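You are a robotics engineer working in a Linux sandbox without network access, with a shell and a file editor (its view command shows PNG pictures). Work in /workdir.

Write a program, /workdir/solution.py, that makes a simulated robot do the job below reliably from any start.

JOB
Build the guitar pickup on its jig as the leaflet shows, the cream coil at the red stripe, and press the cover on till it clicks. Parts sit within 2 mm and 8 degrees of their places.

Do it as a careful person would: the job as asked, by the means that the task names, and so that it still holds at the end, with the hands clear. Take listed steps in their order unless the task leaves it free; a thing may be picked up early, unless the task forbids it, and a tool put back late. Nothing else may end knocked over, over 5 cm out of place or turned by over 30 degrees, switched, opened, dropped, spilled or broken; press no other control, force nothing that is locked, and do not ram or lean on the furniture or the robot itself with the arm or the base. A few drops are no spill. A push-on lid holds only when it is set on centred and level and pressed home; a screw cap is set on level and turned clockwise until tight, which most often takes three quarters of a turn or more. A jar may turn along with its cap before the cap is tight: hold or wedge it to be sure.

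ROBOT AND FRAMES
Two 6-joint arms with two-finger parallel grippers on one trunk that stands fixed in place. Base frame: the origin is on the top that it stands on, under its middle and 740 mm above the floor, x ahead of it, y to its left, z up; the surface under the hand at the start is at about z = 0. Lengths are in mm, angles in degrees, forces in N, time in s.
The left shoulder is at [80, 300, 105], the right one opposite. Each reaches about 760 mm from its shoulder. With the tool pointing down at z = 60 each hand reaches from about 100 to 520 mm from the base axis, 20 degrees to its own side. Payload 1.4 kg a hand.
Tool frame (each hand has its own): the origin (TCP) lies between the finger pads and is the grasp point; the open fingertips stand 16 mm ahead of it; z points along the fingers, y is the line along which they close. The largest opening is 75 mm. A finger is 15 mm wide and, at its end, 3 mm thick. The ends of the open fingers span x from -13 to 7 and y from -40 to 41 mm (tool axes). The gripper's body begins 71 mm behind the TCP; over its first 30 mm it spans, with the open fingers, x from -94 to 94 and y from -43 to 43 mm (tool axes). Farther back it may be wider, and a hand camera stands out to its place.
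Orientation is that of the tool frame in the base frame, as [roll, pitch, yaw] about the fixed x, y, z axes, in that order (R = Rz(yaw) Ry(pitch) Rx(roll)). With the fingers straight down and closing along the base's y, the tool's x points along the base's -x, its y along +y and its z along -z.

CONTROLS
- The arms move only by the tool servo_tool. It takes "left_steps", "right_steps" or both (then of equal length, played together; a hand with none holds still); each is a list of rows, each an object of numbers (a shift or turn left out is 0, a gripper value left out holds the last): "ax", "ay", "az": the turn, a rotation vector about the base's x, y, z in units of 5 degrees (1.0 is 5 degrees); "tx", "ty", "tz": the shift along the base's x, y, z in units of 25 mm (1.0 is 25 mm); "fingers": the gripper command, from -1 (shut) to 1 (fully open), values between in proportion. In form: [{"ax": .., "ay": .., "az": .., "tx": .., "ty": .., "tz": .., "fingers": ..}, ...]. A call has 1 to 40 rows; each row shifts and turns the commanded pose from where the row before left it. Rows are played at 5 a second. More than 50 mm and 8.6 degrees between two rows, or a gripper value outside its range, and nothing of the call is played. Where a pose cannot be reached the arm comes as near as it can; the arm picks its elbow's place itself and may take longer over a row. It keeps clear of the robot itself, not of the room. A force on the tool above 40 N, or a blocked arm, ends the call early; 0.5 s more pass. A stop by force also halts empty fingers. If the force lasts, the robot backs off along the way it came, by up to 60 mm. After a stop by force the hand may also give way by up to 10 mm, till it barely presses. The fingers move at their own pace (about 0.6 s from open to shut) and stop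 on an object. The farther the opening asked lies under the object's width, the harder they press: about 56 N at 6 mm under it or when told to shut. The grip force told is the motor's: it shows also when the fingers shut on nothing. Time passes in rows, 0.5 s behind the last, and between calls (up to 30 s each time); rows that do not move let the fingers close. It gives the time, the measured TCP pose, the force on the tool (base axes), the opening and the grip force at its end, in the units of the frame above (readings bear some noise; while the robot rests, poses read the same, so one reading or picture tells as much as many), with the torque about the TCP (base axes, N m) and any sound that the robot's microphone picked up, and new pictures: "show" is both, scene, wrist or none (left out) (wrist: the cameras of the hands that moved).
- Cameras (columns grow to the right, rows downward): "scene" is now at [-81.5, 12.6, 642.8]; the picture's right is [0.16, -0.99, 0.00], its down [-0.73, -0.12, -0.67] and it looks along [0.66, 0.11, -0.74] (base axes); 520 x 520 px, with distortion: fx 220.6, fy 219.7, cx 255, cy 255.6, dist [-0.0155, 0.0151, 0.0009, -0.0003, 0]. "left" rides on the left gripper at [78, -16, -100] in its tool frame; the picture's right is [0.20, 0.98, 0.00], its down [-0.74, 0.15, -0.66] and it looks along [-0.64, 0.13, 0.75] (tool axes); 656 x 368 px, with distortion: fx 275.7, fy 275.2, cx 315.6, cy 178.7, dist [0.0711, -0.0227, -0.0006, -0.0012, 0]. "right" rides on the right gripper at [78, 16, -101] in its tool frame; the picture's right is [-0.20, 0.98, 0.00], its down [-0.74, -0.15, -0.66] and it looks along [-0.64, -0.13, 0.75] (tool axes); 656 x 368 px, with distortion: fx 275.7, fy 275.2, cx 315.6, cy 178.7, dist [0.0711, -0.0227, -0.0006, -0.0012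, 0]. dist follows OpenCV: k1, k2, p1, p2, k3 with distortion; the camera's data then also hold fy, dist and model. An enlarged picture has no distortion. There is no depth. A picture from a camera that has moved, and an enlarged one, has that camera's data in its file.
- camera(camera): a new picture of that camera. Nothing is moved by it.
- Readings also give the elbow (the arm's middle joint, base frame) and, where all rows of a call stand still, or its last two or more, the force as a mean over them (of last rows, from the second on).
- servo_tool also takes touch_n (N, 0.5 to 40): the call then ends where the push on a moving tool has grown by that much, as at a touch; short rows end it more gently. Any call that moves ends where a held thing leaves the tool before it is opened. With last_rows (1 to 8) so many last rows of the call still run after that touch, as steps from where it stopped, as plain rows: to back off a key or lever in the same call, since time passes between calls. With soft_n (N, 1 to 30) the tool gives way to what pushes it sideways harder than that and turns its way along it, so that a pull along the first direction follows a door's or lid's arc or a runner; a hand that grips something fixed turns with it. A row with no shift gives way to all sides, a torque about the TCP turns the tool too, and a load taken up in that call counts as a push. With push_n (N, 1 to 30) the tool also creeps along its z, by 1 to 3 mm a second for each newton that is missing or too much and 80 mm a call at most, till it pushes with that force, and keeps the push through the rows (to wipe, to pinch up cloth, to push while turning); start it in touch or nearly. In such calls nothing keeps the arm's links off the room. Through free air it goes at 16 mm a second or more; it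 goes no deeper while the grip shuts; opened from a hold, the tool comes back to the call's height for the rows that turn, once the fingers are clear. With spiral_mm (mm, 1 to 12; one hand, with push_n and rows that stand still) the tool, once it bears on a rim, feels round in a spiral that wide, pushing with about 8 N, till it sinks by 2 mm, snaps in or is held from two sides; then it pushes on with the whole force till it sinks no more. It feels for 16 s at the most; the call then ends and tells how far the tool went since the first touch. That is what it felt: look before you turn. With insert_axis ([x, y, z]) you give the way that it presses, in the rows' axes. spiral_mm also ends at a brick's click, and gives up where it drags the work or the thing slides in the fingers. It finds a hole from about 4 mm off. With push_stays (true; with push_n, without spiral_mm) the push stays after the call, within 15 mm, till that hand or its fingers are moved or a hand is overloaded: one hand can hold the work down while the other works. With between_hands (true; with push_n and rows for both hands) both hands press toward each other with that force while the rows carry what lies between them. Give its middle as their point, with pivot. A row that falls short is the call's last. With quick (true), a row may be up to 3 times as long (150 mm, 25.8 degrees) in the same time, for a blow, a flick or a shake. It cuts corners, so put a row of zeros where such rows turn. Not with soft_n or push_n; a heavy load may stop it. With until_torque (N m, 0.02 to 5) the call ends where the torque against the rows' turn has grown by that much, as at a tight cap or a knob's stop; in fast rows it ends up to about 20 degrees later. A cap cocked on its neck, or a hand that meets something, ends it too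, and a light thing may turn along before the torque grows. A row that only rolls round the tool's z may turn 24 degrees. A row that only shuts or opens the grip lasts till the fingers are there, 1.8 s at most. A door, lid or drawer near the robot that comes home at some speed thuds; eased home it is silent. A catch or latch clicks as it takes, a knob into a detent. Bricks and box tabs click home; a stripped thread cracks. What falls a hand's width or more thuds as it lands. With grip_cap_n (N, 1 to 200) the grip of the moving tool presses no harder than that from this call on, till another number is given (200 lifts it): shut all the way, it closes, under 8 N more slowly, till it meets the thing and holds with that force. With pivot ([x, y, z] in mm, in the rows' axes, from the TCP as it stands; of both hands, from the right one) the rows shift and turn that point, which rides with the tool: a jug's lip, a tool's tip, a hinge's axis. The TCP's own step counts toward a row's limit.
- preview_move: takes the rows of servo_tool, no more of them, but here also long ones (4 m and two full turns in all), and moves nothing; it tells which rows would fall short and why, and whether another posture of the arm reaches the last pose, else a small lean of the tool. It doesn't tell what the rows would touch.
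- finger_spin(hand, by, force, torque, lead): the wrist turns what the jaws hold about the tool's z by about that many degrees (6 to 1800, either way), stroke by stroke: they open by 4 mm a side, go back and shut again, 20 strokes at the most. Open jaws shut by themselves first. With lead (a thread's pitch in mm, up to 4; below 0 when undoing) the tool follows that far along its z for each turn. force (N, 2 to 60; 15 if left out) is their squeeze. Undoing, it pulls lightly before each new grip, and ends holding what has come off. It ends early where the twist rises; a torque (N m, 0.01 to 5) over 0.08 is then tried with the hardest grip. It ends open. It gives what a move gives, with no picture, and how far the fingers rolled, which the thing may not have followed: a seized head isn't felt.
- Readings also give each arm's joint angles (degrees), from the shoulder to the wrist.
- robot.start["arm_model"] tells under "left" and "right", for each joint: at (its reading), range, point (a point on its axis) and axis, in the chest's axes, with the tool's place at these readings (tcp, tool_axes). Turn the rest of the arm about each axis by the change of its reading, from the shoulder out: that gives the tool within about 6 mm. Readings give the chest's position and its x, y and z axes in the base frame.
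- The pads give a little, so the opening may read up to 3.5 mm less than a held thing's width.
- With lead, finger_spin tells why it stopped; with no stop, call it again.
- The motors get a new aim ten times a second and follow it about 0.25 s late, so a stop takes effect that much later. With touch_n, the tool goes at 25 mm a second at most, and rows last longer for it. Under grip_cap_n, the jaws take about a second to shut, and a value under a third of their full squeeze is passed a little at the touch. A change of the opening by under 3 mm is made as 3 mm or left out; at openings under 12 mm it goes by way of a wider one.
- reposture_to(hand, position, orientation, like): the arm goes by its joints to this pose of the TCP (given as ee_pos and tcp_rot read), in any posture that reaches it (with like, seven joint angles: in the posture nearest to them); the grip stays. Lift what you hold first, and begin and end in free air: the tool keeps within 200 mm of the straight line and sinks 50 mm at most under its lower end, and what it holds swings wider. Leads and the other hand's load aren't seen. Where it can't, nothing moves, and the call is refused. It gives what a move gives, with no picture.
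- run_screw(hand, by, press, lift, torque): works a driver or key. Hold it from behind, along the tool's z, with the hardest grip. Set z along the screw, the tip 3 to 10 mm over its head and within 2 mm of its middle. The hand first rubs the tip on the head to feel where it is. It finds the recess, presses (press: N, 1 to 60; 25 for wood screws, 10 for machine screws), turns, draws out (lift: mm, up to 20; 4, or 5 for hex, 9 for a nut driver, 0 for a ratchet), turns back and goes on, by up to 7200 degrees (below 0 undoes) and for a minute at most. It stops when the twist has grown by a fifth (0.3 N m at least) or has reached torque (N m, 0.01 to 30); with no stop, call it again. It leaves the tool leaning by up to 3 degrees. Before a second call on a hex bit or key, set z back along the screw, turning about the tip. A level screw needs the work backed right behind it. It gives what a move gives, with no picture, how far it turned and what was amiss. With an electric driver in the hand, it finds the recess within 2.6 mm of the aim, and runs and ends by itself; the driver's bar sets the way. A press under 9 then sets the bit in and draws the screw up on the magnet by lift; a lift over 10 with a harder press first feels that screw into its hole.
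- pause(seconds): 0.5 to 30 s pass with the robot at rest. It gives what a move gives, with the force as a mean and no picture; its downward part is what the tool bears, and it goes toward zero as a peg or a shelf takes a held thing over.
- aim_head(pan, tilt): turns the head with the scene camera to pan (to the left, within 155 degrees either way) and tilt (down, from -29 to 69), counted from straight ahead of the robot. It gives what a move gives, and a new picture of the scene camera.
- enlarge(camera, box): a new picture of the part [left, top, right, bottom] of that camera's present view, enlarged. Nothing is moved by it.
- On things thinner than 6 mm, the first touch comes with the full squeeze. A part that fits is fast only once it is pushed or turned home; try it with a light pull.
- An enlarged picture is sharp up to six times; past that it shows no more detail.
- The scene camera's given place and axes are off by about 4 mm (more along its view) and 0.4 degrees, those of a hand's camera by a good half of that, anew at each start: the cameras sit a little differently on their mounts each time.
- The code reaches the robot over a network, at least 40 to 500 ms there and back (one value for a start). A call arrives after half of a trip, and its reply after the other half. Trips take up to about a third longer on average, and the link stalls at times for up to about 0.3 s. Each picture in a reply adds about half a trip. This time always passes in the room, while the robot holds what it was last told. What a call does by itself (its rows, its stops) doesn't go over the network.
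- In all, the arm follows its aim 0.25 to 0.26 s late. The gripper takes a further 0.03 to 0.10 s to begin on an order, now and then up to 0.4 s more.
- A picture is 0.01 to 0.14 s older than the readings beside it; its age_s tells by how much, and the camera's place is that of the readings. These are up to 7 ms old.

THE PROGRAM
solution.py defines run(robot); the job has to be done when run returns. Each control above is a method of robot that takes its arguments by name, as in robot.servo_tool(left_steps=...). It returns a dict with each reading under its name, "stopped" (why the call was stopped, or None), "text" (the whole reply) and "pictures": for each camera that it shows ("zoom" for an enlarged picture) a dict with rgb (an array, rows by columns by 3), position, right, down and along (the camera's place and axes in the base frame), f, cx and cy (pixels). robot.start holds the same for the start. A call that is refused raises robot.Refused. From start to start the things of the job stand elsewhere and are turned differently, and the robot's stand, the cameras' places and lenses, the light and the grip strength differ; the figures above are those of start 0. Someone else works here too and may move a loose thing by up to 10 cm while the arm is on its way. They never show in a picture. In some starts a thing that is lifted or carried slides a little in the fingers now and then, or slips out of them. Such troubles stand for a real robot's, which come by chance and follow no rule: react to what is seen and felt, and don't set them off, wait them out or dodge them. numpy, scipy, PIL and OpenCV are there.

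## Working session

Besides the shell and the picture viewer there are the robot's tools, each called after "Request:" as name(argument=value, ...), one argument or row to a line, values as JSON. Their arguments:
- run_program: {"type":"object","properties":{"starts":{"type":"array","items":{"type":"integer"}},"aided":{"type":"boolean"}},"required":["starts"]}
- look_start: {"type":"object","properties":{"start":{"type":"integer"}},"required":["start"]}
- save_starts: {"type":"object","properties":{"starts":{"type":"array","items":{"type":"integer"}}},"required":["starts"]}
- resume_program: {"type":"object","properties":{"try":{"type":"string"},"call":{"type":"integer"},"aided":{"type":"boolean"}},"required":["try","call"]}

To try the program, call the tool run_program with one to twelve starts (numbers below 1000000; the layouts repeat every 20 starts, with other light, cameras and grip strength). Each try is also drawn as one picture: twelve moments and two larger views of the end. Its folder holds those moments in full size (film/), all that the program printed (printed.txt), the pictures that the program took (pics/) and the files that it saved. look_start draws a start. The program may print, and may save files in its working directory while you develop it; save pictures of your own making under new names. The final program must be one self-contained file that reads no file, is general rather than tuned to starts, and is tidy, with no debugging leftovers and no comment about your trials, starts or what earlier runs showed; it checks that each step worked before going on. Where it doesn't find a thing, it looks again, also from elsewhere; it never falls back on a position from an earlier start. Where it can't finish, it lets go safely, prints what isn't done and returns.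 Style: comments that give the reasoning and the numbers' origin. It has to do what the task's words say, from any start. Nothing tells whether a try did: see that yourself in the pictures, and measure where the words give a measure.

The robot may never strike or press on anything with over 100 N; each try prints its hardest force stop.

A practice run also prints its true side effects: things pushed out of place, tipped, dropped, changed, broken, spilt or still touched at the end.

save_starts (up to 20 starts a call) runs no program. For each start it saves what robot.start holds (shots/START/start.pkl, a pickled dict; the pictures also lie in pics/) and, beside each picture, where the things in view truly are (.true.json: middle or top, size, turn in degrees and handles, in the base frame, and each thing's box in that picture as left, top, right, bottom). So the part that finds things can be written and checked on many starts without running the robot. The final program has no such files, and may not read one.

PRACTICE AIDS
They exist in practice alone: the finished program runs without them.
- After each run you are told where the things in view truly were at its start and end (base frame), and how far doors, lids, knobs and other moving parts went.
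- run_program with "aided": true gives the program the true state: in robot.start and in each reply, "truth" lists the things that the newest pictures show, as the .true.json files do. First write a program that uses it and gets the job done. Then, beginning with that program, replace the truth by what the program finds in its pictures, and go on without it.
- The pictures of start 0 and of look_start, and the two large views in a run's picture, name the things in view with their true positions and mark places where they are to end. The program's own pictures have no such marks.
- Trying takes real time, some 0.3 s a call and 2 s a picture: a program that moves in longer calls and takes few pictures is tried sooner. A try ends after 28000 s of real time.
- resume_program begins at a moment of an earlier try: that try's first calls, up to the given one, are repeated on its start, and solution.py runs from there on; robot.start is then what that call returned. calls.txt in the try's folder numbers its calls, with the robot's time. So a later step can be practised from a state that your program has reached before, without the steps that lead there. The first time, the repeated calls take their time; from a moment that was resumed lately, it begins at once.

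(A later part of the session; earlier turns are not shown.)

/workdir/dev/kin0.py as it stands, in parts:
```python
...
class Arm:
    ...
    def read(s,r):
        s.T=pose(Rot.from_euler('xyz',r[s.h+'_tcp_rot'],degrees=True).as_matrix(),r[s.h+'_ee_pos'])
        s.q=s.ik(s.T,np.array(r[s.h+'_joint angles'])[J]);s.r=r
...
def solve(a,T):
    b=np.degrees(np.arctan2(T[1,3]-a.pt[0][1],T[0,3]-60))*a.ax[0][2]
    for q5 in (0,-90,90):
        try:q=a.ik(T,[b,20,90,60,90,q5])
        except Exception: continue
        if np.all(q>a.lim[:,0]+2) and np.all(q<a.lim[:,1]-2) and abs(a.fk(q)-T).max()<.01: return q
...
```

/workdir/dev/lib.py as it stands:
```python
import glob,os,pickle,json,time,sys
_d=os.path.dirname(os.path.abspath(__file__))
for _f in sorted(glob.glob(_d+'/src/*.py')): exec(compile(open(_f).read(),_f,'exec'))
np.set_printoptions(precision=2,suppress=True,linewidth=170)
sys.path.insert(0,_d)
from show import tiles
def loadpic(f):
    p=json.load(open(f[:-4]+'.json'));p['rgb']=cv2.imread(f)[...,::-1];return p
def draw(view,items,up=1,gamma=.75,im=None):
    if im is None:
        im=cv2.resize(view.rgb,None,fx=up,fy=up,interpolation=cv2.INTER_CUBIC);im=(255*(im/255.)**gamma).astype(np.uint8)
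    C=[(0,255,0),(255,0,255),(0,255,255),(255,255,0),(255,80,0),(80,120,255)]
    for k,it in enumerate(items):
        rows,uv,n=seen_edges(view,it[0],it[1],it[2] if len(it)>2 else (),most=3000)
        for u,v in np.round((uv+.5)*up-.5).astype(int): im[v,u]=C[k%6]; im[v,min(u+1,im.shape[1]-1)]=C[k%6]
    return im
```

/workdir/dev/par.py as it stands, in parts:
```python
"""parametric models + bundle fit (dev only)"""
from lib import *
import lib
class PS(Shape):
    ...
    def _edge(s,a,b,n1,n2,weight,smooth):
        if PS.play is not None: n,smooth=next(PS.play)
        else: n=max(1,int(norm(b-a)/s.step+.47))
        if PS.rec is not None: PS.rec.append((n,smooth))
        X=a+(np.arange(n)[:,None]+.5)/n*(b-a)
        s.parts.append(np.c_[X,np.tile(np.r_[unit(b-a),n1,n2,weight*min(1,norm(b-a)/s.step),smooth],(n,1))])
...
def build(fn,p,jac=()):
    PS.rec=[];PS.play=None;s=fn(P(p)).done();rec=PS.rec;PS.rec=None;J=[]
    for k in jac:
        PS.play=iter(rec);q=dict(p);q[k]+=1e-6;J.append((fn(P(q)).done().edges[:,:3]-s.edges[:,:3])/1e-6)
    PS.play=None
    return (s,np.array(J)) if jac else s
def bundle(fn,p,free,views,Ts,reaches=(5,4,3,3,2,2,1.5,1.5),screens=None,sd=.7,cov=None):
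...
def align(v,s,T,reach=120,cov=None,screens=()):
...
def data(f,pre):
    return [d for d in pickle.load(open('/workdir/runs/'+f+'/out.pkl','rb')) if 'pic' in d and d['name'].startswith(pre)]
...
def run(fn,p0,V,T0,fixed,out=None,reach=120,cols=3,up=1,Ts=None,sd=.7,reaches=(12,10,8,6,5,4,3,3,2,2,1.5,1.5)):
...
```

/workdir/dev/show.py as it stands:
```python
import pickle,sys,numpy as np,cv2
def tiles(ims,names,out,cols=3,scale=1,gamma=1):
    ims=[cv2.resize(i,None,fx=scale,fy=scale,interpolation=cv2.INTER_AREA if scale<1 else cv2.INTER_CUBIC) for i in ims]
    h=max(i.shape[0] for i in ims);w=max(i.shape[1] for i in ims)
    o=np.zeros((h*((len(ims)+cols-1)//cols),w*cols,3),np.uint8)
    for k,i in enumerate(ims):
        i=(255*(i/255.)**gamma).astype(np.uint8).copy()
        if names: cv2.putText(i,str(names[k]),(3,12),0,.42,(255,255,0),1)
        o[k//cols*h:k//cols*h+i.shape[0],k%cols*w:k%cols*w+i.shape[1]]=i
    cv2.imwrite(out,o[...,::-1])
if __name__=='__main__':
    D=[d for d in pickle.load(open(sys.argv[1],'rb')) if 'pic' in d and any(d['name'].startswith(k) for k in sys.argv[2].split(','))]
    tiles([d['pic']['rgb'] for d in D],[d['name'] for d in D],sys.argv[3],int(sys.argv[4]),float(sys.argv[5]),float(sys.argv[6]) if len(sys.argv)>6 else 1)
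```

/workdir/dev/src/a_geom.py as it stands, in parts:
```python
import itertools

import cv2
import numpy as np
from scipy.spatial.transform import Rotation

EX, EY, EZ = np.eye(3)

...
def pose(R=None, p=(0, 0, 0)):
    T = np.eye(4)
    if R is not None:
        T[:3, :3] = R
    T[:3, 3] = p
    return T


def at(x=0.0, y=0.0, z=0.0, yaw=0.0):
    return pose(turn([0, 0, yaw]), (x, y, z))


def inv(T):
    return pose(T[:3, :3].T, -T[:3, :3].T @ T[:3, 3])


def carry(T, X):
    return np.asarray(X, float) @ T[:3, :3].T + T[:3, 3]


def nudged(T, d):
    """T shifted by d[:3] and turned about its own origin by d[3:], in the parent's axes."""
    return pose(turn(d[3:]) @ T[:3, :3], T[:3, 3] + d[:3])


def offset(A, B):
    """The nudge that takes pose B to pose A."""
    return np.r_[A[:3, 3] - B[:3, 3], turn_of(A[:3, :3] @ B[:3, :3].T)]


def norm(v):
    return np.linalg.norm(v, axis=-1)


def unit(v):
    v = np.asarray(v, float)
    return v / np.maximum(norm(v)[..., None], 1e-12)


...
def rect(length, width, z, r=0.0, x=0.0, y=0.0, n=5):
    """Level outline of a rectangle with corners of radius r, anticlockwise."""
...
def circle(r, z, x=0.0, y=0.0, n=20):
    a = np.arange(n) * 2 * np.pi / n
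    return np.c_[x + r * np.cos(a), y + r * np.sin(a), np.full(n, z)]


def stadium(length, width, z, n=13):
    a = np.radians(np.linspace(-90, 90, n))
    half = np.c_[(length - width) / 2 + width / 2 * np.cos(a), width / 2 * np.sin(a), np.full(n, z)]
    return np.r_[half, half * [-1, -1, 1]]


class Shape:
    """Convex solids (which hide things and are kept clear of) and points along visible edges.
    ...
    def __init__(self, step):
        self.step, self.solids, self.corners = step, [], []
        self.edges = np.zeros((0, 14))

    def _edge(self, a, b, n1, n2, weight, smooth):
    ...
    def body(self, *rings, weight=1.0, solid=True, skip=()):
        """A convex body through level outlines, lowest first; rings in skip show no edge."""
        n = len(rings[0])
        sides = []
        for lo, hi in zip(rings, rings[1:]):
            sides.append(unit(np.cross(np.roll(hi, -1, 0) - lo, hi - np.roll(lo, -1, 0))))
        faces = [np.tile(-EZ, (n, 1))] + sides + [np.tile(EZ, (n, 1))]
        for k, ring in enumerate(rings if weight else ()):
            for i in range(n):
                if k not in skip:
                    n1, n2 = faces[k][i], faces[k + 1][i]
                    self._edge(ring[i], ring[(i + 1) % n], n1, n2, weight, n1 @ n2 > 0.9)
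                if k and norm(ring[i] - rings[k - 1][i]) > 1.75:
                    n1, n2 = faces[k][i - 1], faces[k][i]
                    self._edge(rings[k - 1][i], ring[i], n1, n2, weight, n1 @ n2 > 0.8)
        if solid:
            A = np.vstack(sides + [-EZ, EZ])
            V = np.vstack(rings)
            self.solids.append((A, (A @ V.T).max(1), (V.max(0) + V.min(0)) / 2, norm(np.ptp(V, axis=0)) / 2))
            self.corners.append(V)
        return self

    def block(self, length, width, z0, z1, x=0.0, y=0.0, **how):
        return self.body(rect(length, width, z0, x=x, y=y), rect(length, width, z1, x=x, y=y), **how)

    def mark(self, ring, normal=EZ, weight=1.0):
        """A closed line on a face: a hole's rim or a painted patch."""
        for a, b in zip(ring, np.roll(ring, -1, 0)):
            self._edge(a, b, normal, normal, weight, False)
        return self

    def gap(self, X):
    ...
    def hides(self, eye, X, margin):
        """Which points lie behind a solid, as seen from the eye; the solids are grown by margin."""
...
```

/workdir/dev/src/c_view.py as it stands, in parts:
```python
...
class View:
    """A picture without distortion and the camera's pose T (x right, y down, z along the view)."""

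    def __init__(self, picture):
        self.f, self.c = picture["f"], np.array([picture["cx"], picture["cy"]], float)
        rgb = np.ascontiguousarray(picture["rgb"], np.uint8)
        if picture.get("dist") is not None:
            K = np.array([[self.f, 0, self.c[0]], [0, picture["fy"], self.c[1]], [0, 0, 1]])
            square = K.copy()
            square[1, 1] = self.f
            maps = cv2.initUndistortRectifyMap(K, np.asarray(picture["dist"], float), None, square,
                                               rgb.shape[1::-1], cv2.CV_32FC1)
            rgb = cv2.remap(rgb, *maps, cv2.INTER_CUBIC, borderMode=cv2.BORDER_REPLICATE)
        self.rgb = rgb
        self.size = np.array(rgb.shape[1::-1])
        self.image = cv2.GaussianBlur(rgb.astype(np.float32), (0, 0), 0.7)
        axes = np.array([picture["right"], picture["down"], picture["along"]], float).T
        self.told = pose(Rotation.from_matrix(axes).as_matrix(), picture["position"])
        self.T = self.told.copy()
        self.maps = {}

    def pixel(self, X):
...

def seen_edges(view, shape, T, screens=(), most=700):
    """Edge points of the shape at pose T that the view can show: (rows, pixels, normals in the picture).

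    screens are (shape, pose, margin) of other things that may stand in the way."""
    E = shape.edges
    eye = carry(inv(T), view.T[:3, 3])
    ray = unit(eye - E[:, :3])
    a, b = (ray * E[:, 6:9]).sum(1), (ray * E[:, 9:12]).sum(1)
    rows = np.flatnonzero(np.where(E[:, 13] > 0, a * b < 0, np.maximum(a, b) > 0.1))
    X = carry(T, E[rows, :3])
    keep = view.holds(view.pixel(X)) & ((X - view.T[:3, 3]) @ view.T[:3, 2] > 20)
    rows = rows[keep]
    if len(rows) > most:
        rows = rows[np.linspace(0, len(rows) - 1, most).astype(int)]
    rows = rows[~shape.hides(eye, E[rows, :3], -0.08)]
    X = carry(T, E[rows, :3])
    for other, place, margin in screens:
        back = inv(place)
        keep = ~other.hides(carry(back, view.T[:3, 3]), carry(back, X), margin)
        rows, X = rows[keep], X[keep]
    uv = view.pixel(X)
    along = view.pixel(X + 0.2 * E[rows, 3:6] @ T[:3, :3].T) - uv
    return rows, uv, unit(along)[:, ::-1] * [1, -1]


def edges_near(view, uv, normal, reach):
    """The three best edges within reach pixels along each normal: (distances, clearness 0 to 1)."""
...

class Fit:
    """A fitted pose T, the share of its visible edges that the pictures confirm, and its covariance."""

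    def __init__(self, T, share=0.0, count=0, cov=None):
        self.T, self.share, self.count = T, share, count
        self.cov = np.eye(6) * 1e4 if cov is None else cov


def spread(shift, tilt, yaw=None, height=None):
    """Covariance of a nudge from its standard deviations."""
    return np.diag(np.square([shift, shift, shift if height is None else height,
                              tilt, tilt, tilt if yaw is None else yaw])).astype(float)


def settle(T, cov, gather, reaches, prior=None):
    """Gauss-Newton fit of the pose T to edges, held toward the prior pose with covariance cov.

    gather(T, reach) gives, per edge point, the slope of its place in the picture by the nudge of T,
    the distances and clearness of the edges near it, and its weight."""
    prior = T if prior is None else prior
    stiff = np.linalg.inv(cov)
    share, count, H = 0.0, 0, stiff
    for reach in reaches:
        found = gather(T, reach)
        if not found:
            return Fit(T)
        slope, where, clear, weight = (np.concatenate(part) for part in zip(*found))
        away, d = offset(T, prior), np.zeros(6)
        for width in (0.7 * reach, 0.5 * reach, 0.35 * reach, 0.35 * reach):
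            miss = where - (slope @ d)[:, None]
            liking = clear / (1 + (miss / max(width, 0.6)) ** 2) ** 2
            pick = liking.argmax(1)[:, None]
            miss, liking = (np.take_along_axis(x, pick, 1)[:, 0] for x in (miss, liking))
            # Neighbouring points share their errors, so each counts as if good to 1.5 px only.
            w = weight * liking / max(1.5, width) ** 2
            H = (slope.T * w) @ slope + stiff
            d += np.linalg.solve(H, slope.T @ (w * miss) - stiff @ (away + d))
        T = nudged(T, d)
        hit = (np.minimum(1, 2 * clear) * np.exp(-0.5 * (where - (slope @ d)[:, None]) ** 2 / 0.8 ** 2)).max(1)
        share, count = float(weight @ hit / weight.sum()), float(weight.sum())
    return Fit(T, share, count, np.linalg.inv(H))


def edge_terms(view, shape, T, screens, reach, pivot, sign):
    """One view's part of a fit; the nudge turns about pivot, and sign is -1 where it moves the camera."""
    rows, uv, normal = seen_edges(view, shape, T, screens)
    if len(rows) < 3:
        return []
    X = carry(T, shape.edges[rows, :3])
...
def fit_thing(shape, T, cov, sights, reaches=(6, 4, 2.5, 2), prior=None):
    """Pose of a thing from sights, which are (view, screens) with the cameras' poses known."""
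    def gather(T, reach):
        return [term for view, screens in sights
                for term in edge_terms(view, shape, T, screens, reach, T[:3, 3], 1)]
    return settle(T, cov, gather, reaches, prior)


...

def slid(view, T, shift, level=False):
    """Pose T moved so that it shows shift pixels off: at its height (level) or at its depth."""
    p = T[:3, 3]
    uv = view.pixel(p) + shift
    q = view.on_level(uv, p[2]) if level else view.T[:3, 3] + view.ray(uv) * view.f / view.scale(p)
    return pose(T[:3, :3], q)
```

View /workdir/pics/t.png

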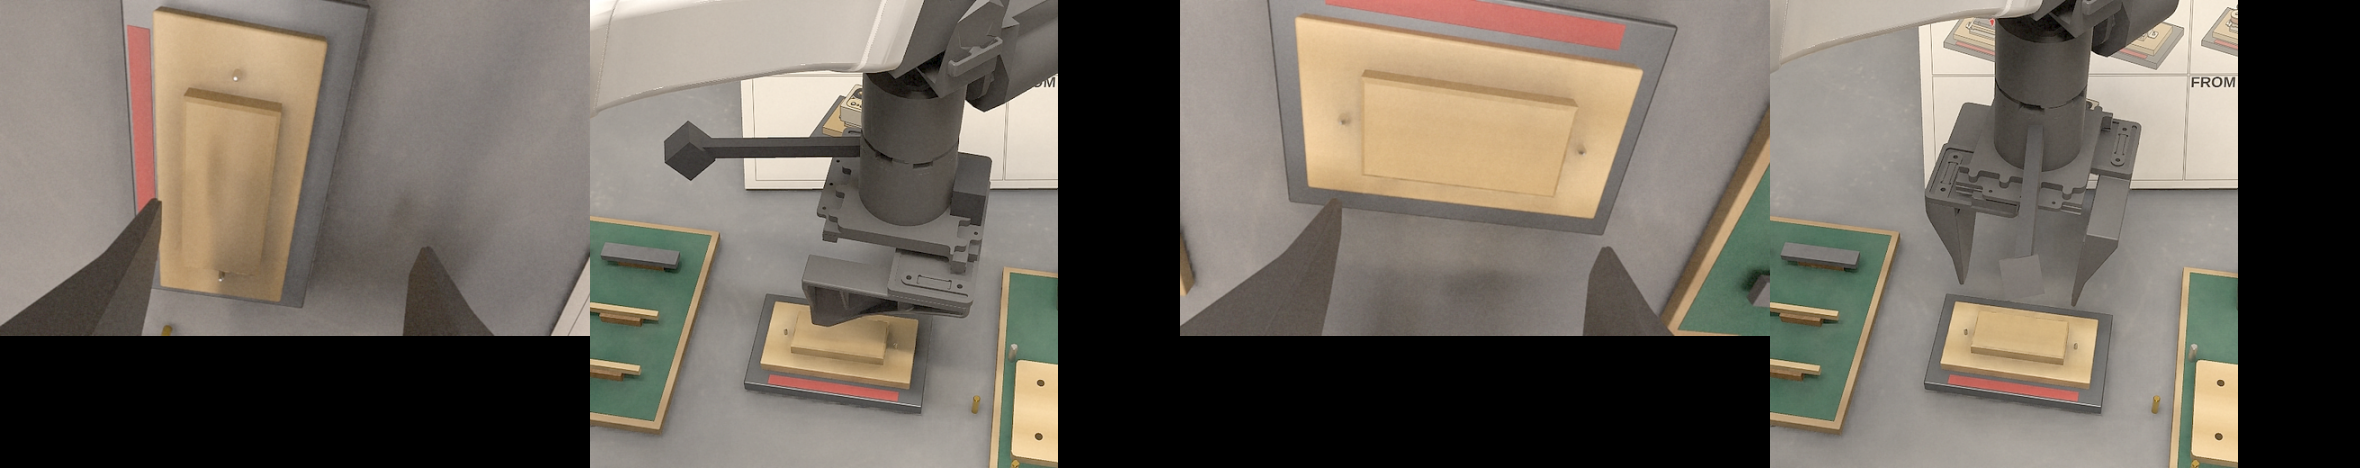

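```bash
cd /workdir/dev
cat >> par.py <<'E'
def board(p):
    s=PS(3.0)
    s.block(p.L,p.W,p.z0,12,skip=(0,));s.mark(rect(p.mL,p.mW,12))
    return s
def coilb(p):
    s=board(p)
    s.block(p.pL,p.pW,12,p.pH,x=p.pX,y=p.pY,weight=3);s.block(p.gL,p.gW,12,20,x=p.gX,y=p.gY,weight=3)
    for y in (p.s1,p.s2): s.block(p.sL,p.sW,12,20,x=p.gX,y=y,weight=3)
    return s
coilb0=dict(L=190,W=170,z0=1,mL=180,mW=160,pL=54,pW=22,pH=27.6,pX=-40,pY=45,gL=36,gW=10,gX=45,gY=45,s1=-5,s2=-50,sL=32,sW=8)
def poleb(p):
    s=board(p)
    s.body(rect(p.rL,p.rW,12,p.rr,y=p.rY),rect(p.rL,p.rW,p.rH,p.rr,y=p.rY))
    for k in range(6):
        for j in (1,-1): s.mark(circle(p.R,p.rH,(k-2.5)*p.pitch,p.rY+j*p.row,12),weight=3)
    return s
poleb0=dict(L=190,W=170,z0=1,mL=180,mW=160,rL=165,rW=72,rr=3,rY=-32,rH=20,R=2.8,pitch=26,row=20)
E
python3 - <<'E'
from par import *
p0=dict(H=18,R=2.4,c=.6,d=.6)
s=build(pole,p0);V=[];Ts=[]
for f,k in (('010_start6','gold'),('010_start3','gold'),('010_start3','silver')):
    for d in data(f,k):
        v=View(d['pic']);best=None
        for dd in (160,170,180,190):
            T0=pose(None,v.T[:3,3]+v.ray(v.size/2)*dd);F=align(v,s,T0,90,cov=spread(10,2))
            if F and (best is None or F.share>best.share):best=F
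        if best.share>.6:V.append(v);Ts.append(best.T)
        print(round(best.share,2),round(best.count),best.T[:3,3])
run(pole,p0,V,T0,('H',),Ts=Ts,reaches=(3,3,2,2,1.5,1.5))
v=View(loadpic('/workdir/runs/002_start0/pics/007_zoom.png'));w=View(loadpic('/workdir/runs/002_start0/pics/008_zoom.png'))
a=build(coilb,coilb0);b=build(poleb,poleb0)
print([ (t['name'],t['centre'],t.get('turn')) for t in json.load(open('/workdir/runs/003_start0/truth.json')) if 'board' in t['name'] or 'plate' in t['name']][:5])
f=align(v,a,at(305,285,0,-90),40);g=align(w,b,at(305,-125,0,-90),40)
tiles([draw(v,[(a,f.T)],1.5),draw(w,[(b,g.T)],1.5)],None,'/workdir/pics/t.png',2,1)
E
```

```text
0.79 92 [ 344.1  -384.45   22.3 ]
0.89 89 [ 344.44 -383.77   19.31]
0.74 92 [ 345.25 -382.89   22.14]
0.8 93 [ 349.62 -265.84   18.04]
0.9 89 [ 351.39 -264.23   27.27]
0.75 93 [ 346.07 -261.08   16.05]
0.91 89 [ 340.02 -267.36   18.44]
0.87 92 [ 359.69 -180.4    19.31]
0.89 89 [ 360.65 -178.2    28.3 ]
0.88 92 [ 355.57 -181.08   22.03]
0.93 88 [ 353.97 -183.95   19.83]
R=2.38(0.01) c=0.58(0.01) d=0.63(0.02)
[ -18.04 -231.42   10.22   -2.78    1.09    0.31] 0.79
[ -17.16 -230.93    5.61   -2.1     1.35    2.85] 0.92
[ -16.28 -230.58    9.63    0.59   -0.34   -5.03] 0.75
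[ -12.15 -112.95    5.12   -1.46   -0.84   -3.19] 0.8
[ -11.05 -111.34   13.88    1.05   -1.56    4.23] 0.95
[ -15.67 -109.9     5.91   -1.45   -1.55   -0.76] 0.74
[ -21.37 -114.88    4.8    -1.18    1.64    4.68] 0.93
[ -2.2  -27.53   6.67  -1.14  -1.65   2.78] 0.87
[ -1.34 -25.36  14.75   2.13  -1.83  -2.47] 0.89
[ -5.87 -28.57   8.94  -0.02  -1.57  -3.6 ] 0.88
[ -7.42 -31.29   6.11  -0.87   0.7   -2.75] 0.93
[('pickup baseplate', [350.0, 325.0, 29.0], None), ('coil parts board', [305.0, 285.0, 14.0], None)]
```

View /workdir/pics/t.png

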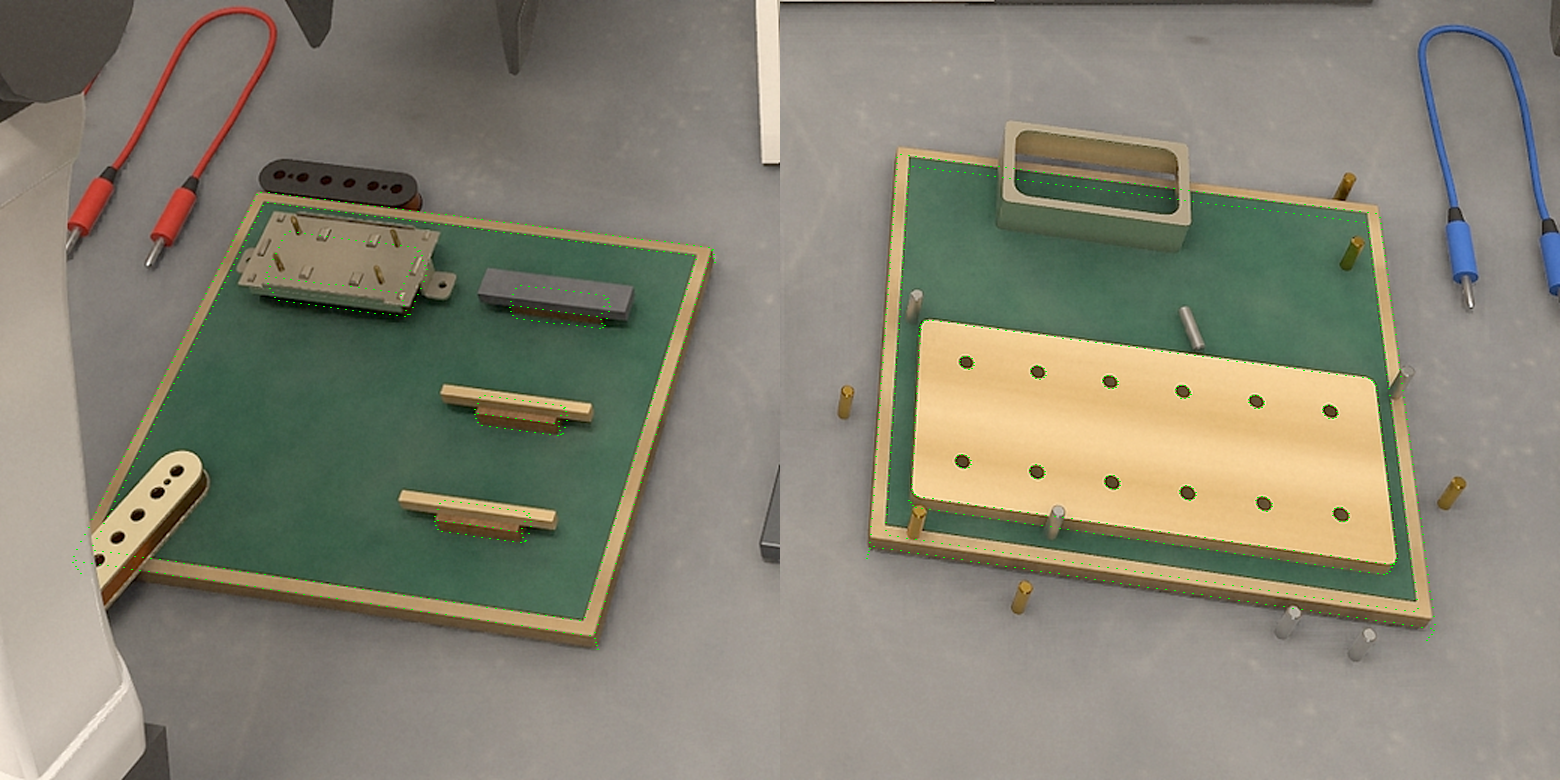

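```bash
cd /workdir/dev; python3 - <<'E'
from par import *
import par
w=View(loadpic('/workdir/runs/002_start0/pics/008_zoom.png'))
p0=dict(poleb0,rY=-36);b=build(poleb,p0)
V=[w];Ts=[align(w,b,at(305,-125,0,-90),40).T]
for f,T0 in (('010_start6',at(305,-325,0,-90)),('010_start3',at(305,-275,0,-90))):
    for d in data(f,'rack')+data(f,'cover')[3:]:
        v=View(d['pic']);F=align(v,b,T0,60);print(d['name'],round(F.share,2),offset(F.T,T0))
        if F.share>.5:V.append(v);Ts.append(F.T)
run(poleb,p0,V,T0,('L','z0'),Ts=Ts,reaches=(5,4,3,3,2,2,1.5,1.5))
v=View(loadpic('/workdir/runs/002_start0/pics/007_zoom.png'));a=build(coilb,coilb0)
V=[v];Ts=[align(v,a,at(305,285,0,-90),40).T]
T0=at(305,85,0,-90)
pl=build(plate,pickle.load(open('/tmp/pl2.pkl','rb'))[0]);mg=build(bar,dict(L=58,W=12.3,H=5.8));sp=build(bar,dict(L=56,W=4,H=5.85))
a.solids+=[]
def scr(T): return [(pl,T@at(-40,45,28.8),0),(mg,T@at(45,45,23),0),(sp,T@at(45,-5,23),0),(sp,T@at(45,-50,23),0)]
for d in data('011_start6','mag'):
    v=View(d['pic']);F=align(v,sp,at(300,40,23,-90),30);T=F.T@inv(at(45,-5,23));F=fit_thing(a,T,spread(3,2),[(v,scr(T))],(9,6,4,3));print(round(F.share,2));V.append(v);Ts.append(F.T)
for d,T in zip(data('010_start6','plate'),pickle.load(open('/tmp/pl2.pkl','rb'))[1]):
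    v=View(d['pic']);T=T@inv(at(-40,45,28.8));F=fit_thing(a,T,spread(3,2),[(v,scr(T))],(9,6,4,3));print(round(F.share,2));V.append(v);Ts.append(F.T)
p,Ts=bundle(coilb,coilb0,[k for k in coilb0 if k not in ('L','z0','pH','pX','pY','gX','gY','s1','s2')],V,Ts,(8,6,5,4,3,3,2,2),screens=[scr(T) for T in Ts])
a=build(coilb,p)
tiles([draw(v,[(a,T,scr(T))]) for v,T in list(zip(V,Ts))[1:]][1::2][:4],None,'/workdir/pics/t.png',2,1)
E
```

```text
rack_0_0 0.76 [-1.91 -6.55 -0.17 -2.81  1.05  0.47]
rack_0_45 0.66 [-2.56 -7.08 -2.22 -2.44  1.4  -0.25]
rack_90_0 0.78 [ 2.46 -6.41  5.03 -2.58  0.26  1.34]
cover_-70_40 0.74 [ 3.93 -4.1   4.26 -2.64  0.14  0.62]
rack_0_0 0.76 [ 2.69 -3.99 -1.11 -1.41 -0.96 -2.32]
rack_0_45 0.64 [ 6.11 -3.03  6.51  0.6  -1.42 -2.86]
rack_90_0 0.69 [ 5.16 -3.01  4.65  0.64 -0.75 -2.83]
cover_-70_40 0.16 [-1.72 -5.07 -1.67  0.96 -2.96 -0.89]
W=170.36(0.13) mL=181.25(0.05) mW=161.01(0.13) rL=165.37(0.07) rW=72.53(0.05) rr=3.37(0.13) rY=-35.79(0.06) rH=20.19(0.04) R=2.70(0.01) pitch=26.21(0.01) row=20.15(0.02)
[  5.58 148.66   0.81  -0.25  -0.37   0.17] 0.93
[ -1.57 -56.69  -1.55  -2.79   1.13   0.5 ] 0.92
[ -1.89 -57.2   -3.23  -2.45   1.41  -0.25] 0.85
[  2.58 -56.33   3.22  -2.73  -0.35   1.33] 0.9
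[  3.6  -54.63   3.86  -2.53  -0.09   0.66] 0.75
[ 3.09 -4.08 -2.55 -1.4  -0.91 -2.29] 0.92
[ 6.94 -3.14  5.64  0.6  -1.45 -2.87] 0.82
[ 6.04 -3.1   3.74  0.65 -0.79 -2.81] 0.85
0.56
0.63
0.6
0.48
0.62
0.45
0.61
0.89
0.57
0.66
W=168.10(0.18) mL=181.22(0.06) mW=159.75(0.15) pL=54.31(0.13) pW=20.32(0.11) gL=36.12(0.10) gW=8.18(0.09) sL=30.28(0.06) sW=8.70(0.03)
```

```bash
cd /workdir/dev
cp src/c_view.py old_view.py; sed -i 's#^from lib import \*#from lib import *\nexec(open("/workdir/dev/old_view.py").read())#' par.py
cat > src/b_parts.py <<'E'
# ---------------------------------------------------------------- the parts
# All sizes were measured by fitting these models to close pictures taken from several sides.
# x runs along a part's length and z up; the jig's red stripe is on its -y side.

SIGNS = (1, -1)
CORNERS = list(itertools.product(SIGNS, SIGNS))


def jig_shape():
    s = Shape(2.0)
    s.body(rect(124, 75.4, 2), rect(124, 75.4, 13), rect(122.6, 74, 13.65), skip=(0,), weight=0.5)
    s.block(104, 51.8, 13.65, 21.7)
    s.body(rect(64.6, 29.5, 21.7), rect(64.6, 29.5, 30.7), rect(62.5, 27.4, 32))
    s.mark(rect(90, 8.3, 13.75, y=-31.75), weight=0.5)
    for k in SIGNS:
        s.body(*(circle(r, z, 39 * k, n=12) for r, z in ((1.3, 21.7), (1.3, 26), (0.4, 28.1))))
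    return s


def board_shape():
    return Shape(4.0).block(189, 169, 0, BOARD_TOP, skip=(0,), weight=0.7).mark(rect(180, 160, BOARD_TOP))


def coil_board_shape():
    s = board_shape()
    for length, width, top, x, y in ((54, 20, 27.6, -40, 45), (36, 8, 20, 45, 45),
                                     (30, 8.6, 20, 45, -5), (30, 8.6, 20, 45, -50)):
        s.block(length, width, BOARD_TOP, top, x, y, skip=(0,))
    return s


def pole_board_shape():
    s = board_shape()
    s.body(rect(164, 72, BOARD_TOP, 3.3, y=-35.5), rect(164, 72, 20.1, 3.3, y=-35.5))
    for k, side in itertools.product(range(6), SIGNS):
        s.mark(circle(2.68, 20.1, 26 * (k - 2.5), -35.5 + 20 * side, 8), weight=3)
    return s


def baseplate_shape():
    """The origin is on the plate's upper face."""
    s = Shape(1.2).block(68, 36.1, -1.2, 0)
    ear = np.array([(32.8, -6), (41, -6), (42.4, -5.4), (43, -4), (43, 4), (42.4, 5.4), (41, 6), (32.8, 6)])

    def stud(length, width, taper, x, y):
        s.body(rect(length, width, 0, x=x, y=y), rect(length - taper, width - taper, 2.1, x=x, y=y), weight=0.4)

    for k in SIGNS:
        s.block(48, 1.2, 0, 1.9, y=17.45 * k, skip=(0,), weight=0.6)
        s.block(60, 1, -4.9, -1.2, y=17.5 * k, skip=(1,), weight=0.6)
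        s.block(1.2, 12, -10.8, -1.2, x=33.4 * k, skip=(1,))
        s.body(*(np.c_[k * ear, np.full(8, z)] for z in (-10.8, -9.6)))
        s.mark(circle(1.65, -9.6, 39 * k, n=12), weight=2)
        stud(2.15, 8.2, 1.3, 30.4 * k, 0)
    for a, b in CORNERS:
        s.body(*(circle(r, z, 20 * a, 9 * b, 12) for r, z in ((1.1, 0), (1.1, 8.7), (0.33, 10.75))), weight=1.5)
        stud(3.7, 5.7, 1.9, 10 * a, 9.4 * b)
        stud(2.35, 3.5, 1.3, 29.5 * a, 14.75 * b)
    return s


def bobbin_shape():
    s = Shape(1.2)
    s.body(stadium(66.7, 17.3, 4.05), stadium(66.7, 17.3, 5.52))
    s.body(stadium(66.7, 17.3, -5.52), stadium(66.7, 17.3, -4.05))
    s.body(stadium(65.5, 16.1, -4.05), stadium(65.5, 16.1, 4.05), weight=0.4)
    for side in SIGNS:
        for x in HOLES:
            s.mark(circle(2.54, 5.52 * side, x, n=14), side * EZ)
        for k in SIGNS:
            s.mark(circle(1.33, 5.52 * side, 20 * k, n=8), side * EZ)
    return s


def cover_shape():
    """A frame: its outline gives the edges, its four walls and its rim are the solids."""
    h = 9.77
    s = Shape(1.5).body(rect(71, 39, -h, 2.1), rect(71, 39, h, 2.1), solid=False)
    s.mark(rect(63, 32, h, 6, n=7))
    foot = rect(69, 37, -h)
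    for a, b in zip(foot, np.roll(foot, -1, 0)):
        s.line(a, b, np.cross(EZ, unit(b - a)), weight=0.5)
    for k in SIGNS:
        s.block(69, 1, -h, h, y=19 * k, weight=0).block(1, 37, -h, h, x=35 * k, weight=0)
        s.block(69, 3.5, h - 0.8, h, y=17.75 * k, weight=0).block(4, 37, h - 0.8, h, x=33.5 * k, weight=0)
    return s


def pole_shape():
    return Shape(0.7).body(*(circle(r, z) for r, z in ((1.8, -9), (2.38, -8.38), (2.38, 8.38), (1.8, 9))))


def finger_shape(side):
    """In tool axes with the grip shut: a wedge whose edge is straight on the camera's side."""
    def ring(back, thick):
        far = FINGER_EDGE - 11 - 0.92 * min(back, 45)
        return rect(FINGER_EDGE - far, thick - 0.4, TIP - back, x=(FINGER_EDGE + far) / 2, y=side * (thick + 0.4) / 2)
    s = Shape(1.0).body(ring(27.3, 8.15), ring(1, 3.35), ring(0, 2.6), skip=(0, 1))
    s.body(ring(45, 15), ring(27.3, 8.15), skip=(0, 1))
    return s.body(ring(87, 26), ring(45, 15), weight=0)


BOARD_TOP = 12.0
HOLES = 10.0 * (np.arange(6) - 2.5)
TIP = 16.0            # the fingertips, along the tool's z
FINGER_EDGE = 5.5     # the fingers' straight edge, along the tool's x
FINGERS = [finger_shape(side) for side in SIGNS]
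E
python3 - <<'E'
import re
s=open('src/a_geom.py').read()
s=s.replace('''    def mark(self, ring, normal=EZ, weight=1.0):
        """A closed line on a face: a hole's rim or a painted patch."""
        for a, b in zip(ring, np.roll(ring, -1, 0)):
            self._edge(a, b, normal, normal, weight, False)
        return self
''','''    def line(self, a, b, normal, weight=1.0):
        self._edge(a, b, normal, normal, weight, False)

    def mark(self, ring, normal=EZ, weight=1.0):
        """A closed line on a face: a hole's rim or a painted patch."""
        for a, b in zip(ring, np.roll(ring, -1, 0)):
            self.line(a, b, normal, weight)
        return self
''')
s=s.replace('''        if solid:
            A = np.vstack(sides + [-EZ, EZ])
            V = np.vstack(rings)
            self.solids.append((A, (A @ V.T).max(1), (V.max(0) + V.min(0)) / 2, norm(np.ptp(V, axis=0)) / 2))
            self.corners.append(V)
''','''        V = np.vstack(rings)
        self.corners = np.r_[self.corners, V]
        self.radius = float(norm(self.corners).max())
        if solid:
            A = np.vstack(sides + [-EZ, EZ])
            self.solids.append((A, (A @ V.T).max(1), (V.max(0) + V.min(0)) / 2, norm(np.ptp(V, axis=0)) / 2))
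''')
s=s.replace('''        self.step, self.solids, self.corners = step, [], []
        self.edges = np.zeros((0, 14))
''','''        self.step, self.solids, self.radius = step, [], 0.0
        self.edges, self.corners = np.zeros((0, 14)), np.zeros((0, 3))
''')
s+='''

class Body:
    """Something with a pose: a part, a finger or what carries a camera."""

    def __init__(self, T, shape=None):
        self.T, self.shape = T, shape

    @property
    def p(self):
        return self.T[:3, 3]
'''
open('src/a_geom.py','w').write(s)
s=open('src/c_view.py').read()
i=s.index('class Fit:');j=s.index('def slid(')
s=s[:i]+'''def spread(shift, tilt, yaw=None, height=None):
    """Covariance of a nudge from its standard deviations."""
    return np.diag(np.square([shift, shift, shift if height is None else height,
                              tilt, tilt, tilt if yaw is None else yaw])).astype(float)


class Fit:
    """Fits the poses of the free bodies to the pictures' edges by Gauss-Newton, and moves them there.

    free gives each body's covariance about the pose that it has in priors, or else has now; it may
    hold a view's carrier. sights are (view, body, screens), and reaches the search widths in pixels,
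    one for each round. share and count then tell, for each body, what part of its visible edge the
    pictures confirm and how much is visible; cov has the free bodies' new covariances."""

    def __init__(self, free, sights, reaches=(6, 4, 2.5, 2), priors=None):
        self.share, self.count, self.cov = defaultdict(float), defaultdict(float), dict(free)
        self.slot = {body: slice(6 * k, 6 * k + 6) for k, body in enumerate(free)}
        priors = {body: body.T for body in free} | (priors or {})
        stiff = block_diag(*(np.linalg.inv(cov) for cov in free.values()))
        for reach in reaches:
            terms = [self._terms(*sight, reach) for sight in sights]
            slope, where, clear, weight = (np.concatenate(part) for part in zip(*terms))
            away = np.concatenate([offset(body.T, priors[body]) for body in free])
            d = np.zeros(len(away))
            for width in (0.7 * reach, 0.5 * reach, 0.35 * reach, 0.35 * reach):
                miss = where - (slope @ d)[:, None]
                liking = clear / (1 + (miss / max(width, 0.6)) ** 2) ** 2
                pick = liking.argmax(1)[:, None]
                miss, liking = (np.take_along_axis(x, pick, 1)[:, 0] for x in (miss, liking))
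                # Neighbouring points share their errors, so each counts as if good to 1.5 px only.
                w = weight * liking / max(1.5, width) ** 2
                H = (slope.T * w) @ slope + stiff
                d += np.linalg.solve(H, slope.T @ (w * miss) - stiff @ (away + d))
            for body, slot in self.slot.items():
                body.T = nudged(body.T, d[slot])
        cov = np.linalg.inv(H)
        self.cov = {body: cov[slot, slot] for body, slot in self.slot.items()}
        for (_, body, _), (slope, where, clear, weight) in zip(sights, terms):
            hit = np.minimum(1, 2 * clear) * np.exp(-0.5 * ((where - (slope @ d)[:, None]) / 0.8) ** 2)
            self.share[body] += weight @ hit.max(1)
            self.count[body] += weight.sum()
        for body, count in self.count.items():
            self.share[body] /= max(count, 1.0)

    def _terms(self, view, body, screens, reach):
        """Per edge point: how the nudges move it across its edge, the edges near it, its weight."""
        rows, uv, normal = seen_edges(view, body, screens)
        slope = np.zeros((len(rows), 6 * len(self.slot)))
        if not len(rows):
            return slope, np.zeros((0, 3)), np.zeros((0, 3)), np.zeros(0)
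        X = carry(body.T, body.shape.edges[rows, :3])
        Y = carry(inv(view.T), X)
        g = np.c_[normal, -(normal * Y[:, :2]).sum(1) / Y[:, 2]] * (view.f / Y[:, 2:]) @ view.T[:3, :3].T
        for mover, sign in ((body, 1), (view.carrier, -1)):
            if mover in self.slot:
                slope[:, self.slot[mover]] = sign * np.c_[g, np.radians(np.cross(X - mover.p, g))]
        return slope, *edges_near(view, uv, normal, reach), body.shape.edges[rows, 12]


'''+s[j:]
s=s.replace('''        self.T = self.told.copy()
        self.maps = {}
''','''        self.carrier, self.link = Body(self.told), np.eye(4)
        self.maps = {}

    @property
    def T(self):
        return self.carrier.T @ self.link
''')
s=s.replace('''    """A picture without distortion and the camera's pose T (x right, y down, z along the view)."""''','''    """A picture without distortion. Its camera (x right, y down, z ahead) rides at link on carrier."""''')
s=s.replace('''def seen_edges(view, shape, T, screens=(), most=700):
    """Edge points of the shape at pose T that the view can show: (rows, pixels, normals in the picture).

    screens are (shape, pose, margin) of other things that may stand in the way."""
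    E = shape.edges
''','''def seen_edges(view, body, screens=(), most=700):
    """The body's edge points that the view can show: (rows, pixels, normals in the picture).

    screens are (body, margin) of what may stand in the way."""
    shape, T, E = body.shape, body.T, body.shape.edges
''')
s=s.replace('''    for other, place, margin in screens:
        back = inv(place)
        keep = ~other.hides(carry(back, view.T[:3, 3]), carry(back, X), margin)
        rows, X = rows[keep], X[keep]
''','''    for other, margin in screens:
        if other is not body:
            back = inv(other.T)
            keep = ~other.shape.hides(carry(back, view.T[:3, 3]), carry(back, X), margin)
            rows, X = rows[keep], X[keep]
''')
open('src/c_view.py','w').write(s)
s=open('src/a_geom.py').read()
s=s.replace("import itertools\n\nimport cv2\nimport numpy as np\n","import itertools\nfrom collections import defaultdict\n\nimport cv2\nimport numpy as np\nfrom scipy.linalg import block_diag\n")
open('src/a_geom.py','w').write(s)
E
cat > lib.py <<'E'
import glob,os,pickle,json,time,sys
_d=os.path.dirname(os.path.abspath(__file__))
for _f in sorted(glob.glob(_d+'/src/*.py')): exec(compile(open(_f).read(),_f,'exec'))
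np.set_printoptions(precision=2,suppress=True,linewidth=170)
sys.path.insert(0,_d)
from show import tiles
def loadpic(f):
    p=json.load(open(f[:-4]+'.json'));p['rgb']=cv2.imread(f)[...,::-1];return p
def draw(view,bodies,screens=(),up=1,gamma=.75,im=None):
    if im is None:
        im=cv2.resize(view.rgb,None,fx=up,fy=up,interpolation=cv2.INTER_CUBIC);im=(255*(im/255.)**gamma).astype(np.uint8)
    C=[(0,255,0),(255,0,255),(0,255,255),(255,255,0),(255,80,0),(80,120,255)]
    for k,b in enumerate(bodies):
        rows,uv,n=seen_edges(view,b,screens,most=3000)
        for u,v in np.round((uv+.5)*up-.5).astype(int): im[v,u]=C[k%6]; im[v,min(u+1,im.shape[1]-1)]=C[k%6]
    return im
def rd(S,h): return pose(Rotation.from_euler('xyz',S[h+'_tcp_rot'],degrees=True).as_matrix(),S[h+'_ee_pos'])
E
python3 - <<'E'
from lib import *
out={'left':[],'right':[]};ims=[]
for st in range(20):
    S=pickle.load(open(f'/workdir/shots/{st}/start.pkl','rb'))
    for h in out:
        v=View(S['pictures'][h]);M=inv(rd(S,h))@v.told;cam=Body(M);v.carrier=cam
        F=[Body(at(y=k*S[h+'_grip_width']/2),s) for k,s in zip(SIGNS,FINGERS)]
        best=None
        for dx,dy in itertools.product((-3,0,3),(-3,0,3)):
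            cam.T=nudged(M,np.r_[dx,dy,0,0,0,0])
            f=Fit({cam:spread(3,.25)},[(v,b,()) for b in F],(8,6,4,3,2,2),{cam:M})
            q=f.share[F[0]]+f.share[F[1]]
            if best is None or q>best[0]:best=(q,cam.T)
        cam.T=best[1];out[h].append(np.r_[offset(cam.T,M),best[0]/2])
        if st<2: ims.append(draw(v,F,up=3)[300:800,500:1500])
for h in out:
    a=np.array(out[h]);print(h,np.median(a,0),a.std(0),a[:,6].min())
tiles(ims[:2],None,'/workdir/pics/t.png',2,1)
E
```

```text
left [-0.05  0.19  0.32 -0.05  0.1   0.05  0.61] [2.26 1.14 2.25 0.07 0.03 0.05 0.02] 0.565770172464692
right [ 0.47 -0.17  0.02 -0.    0.09 -0.01  0.59] [2.49 1.55 2.37 0.07 0.03 0.06 0.03] 0.5157140218581793
```

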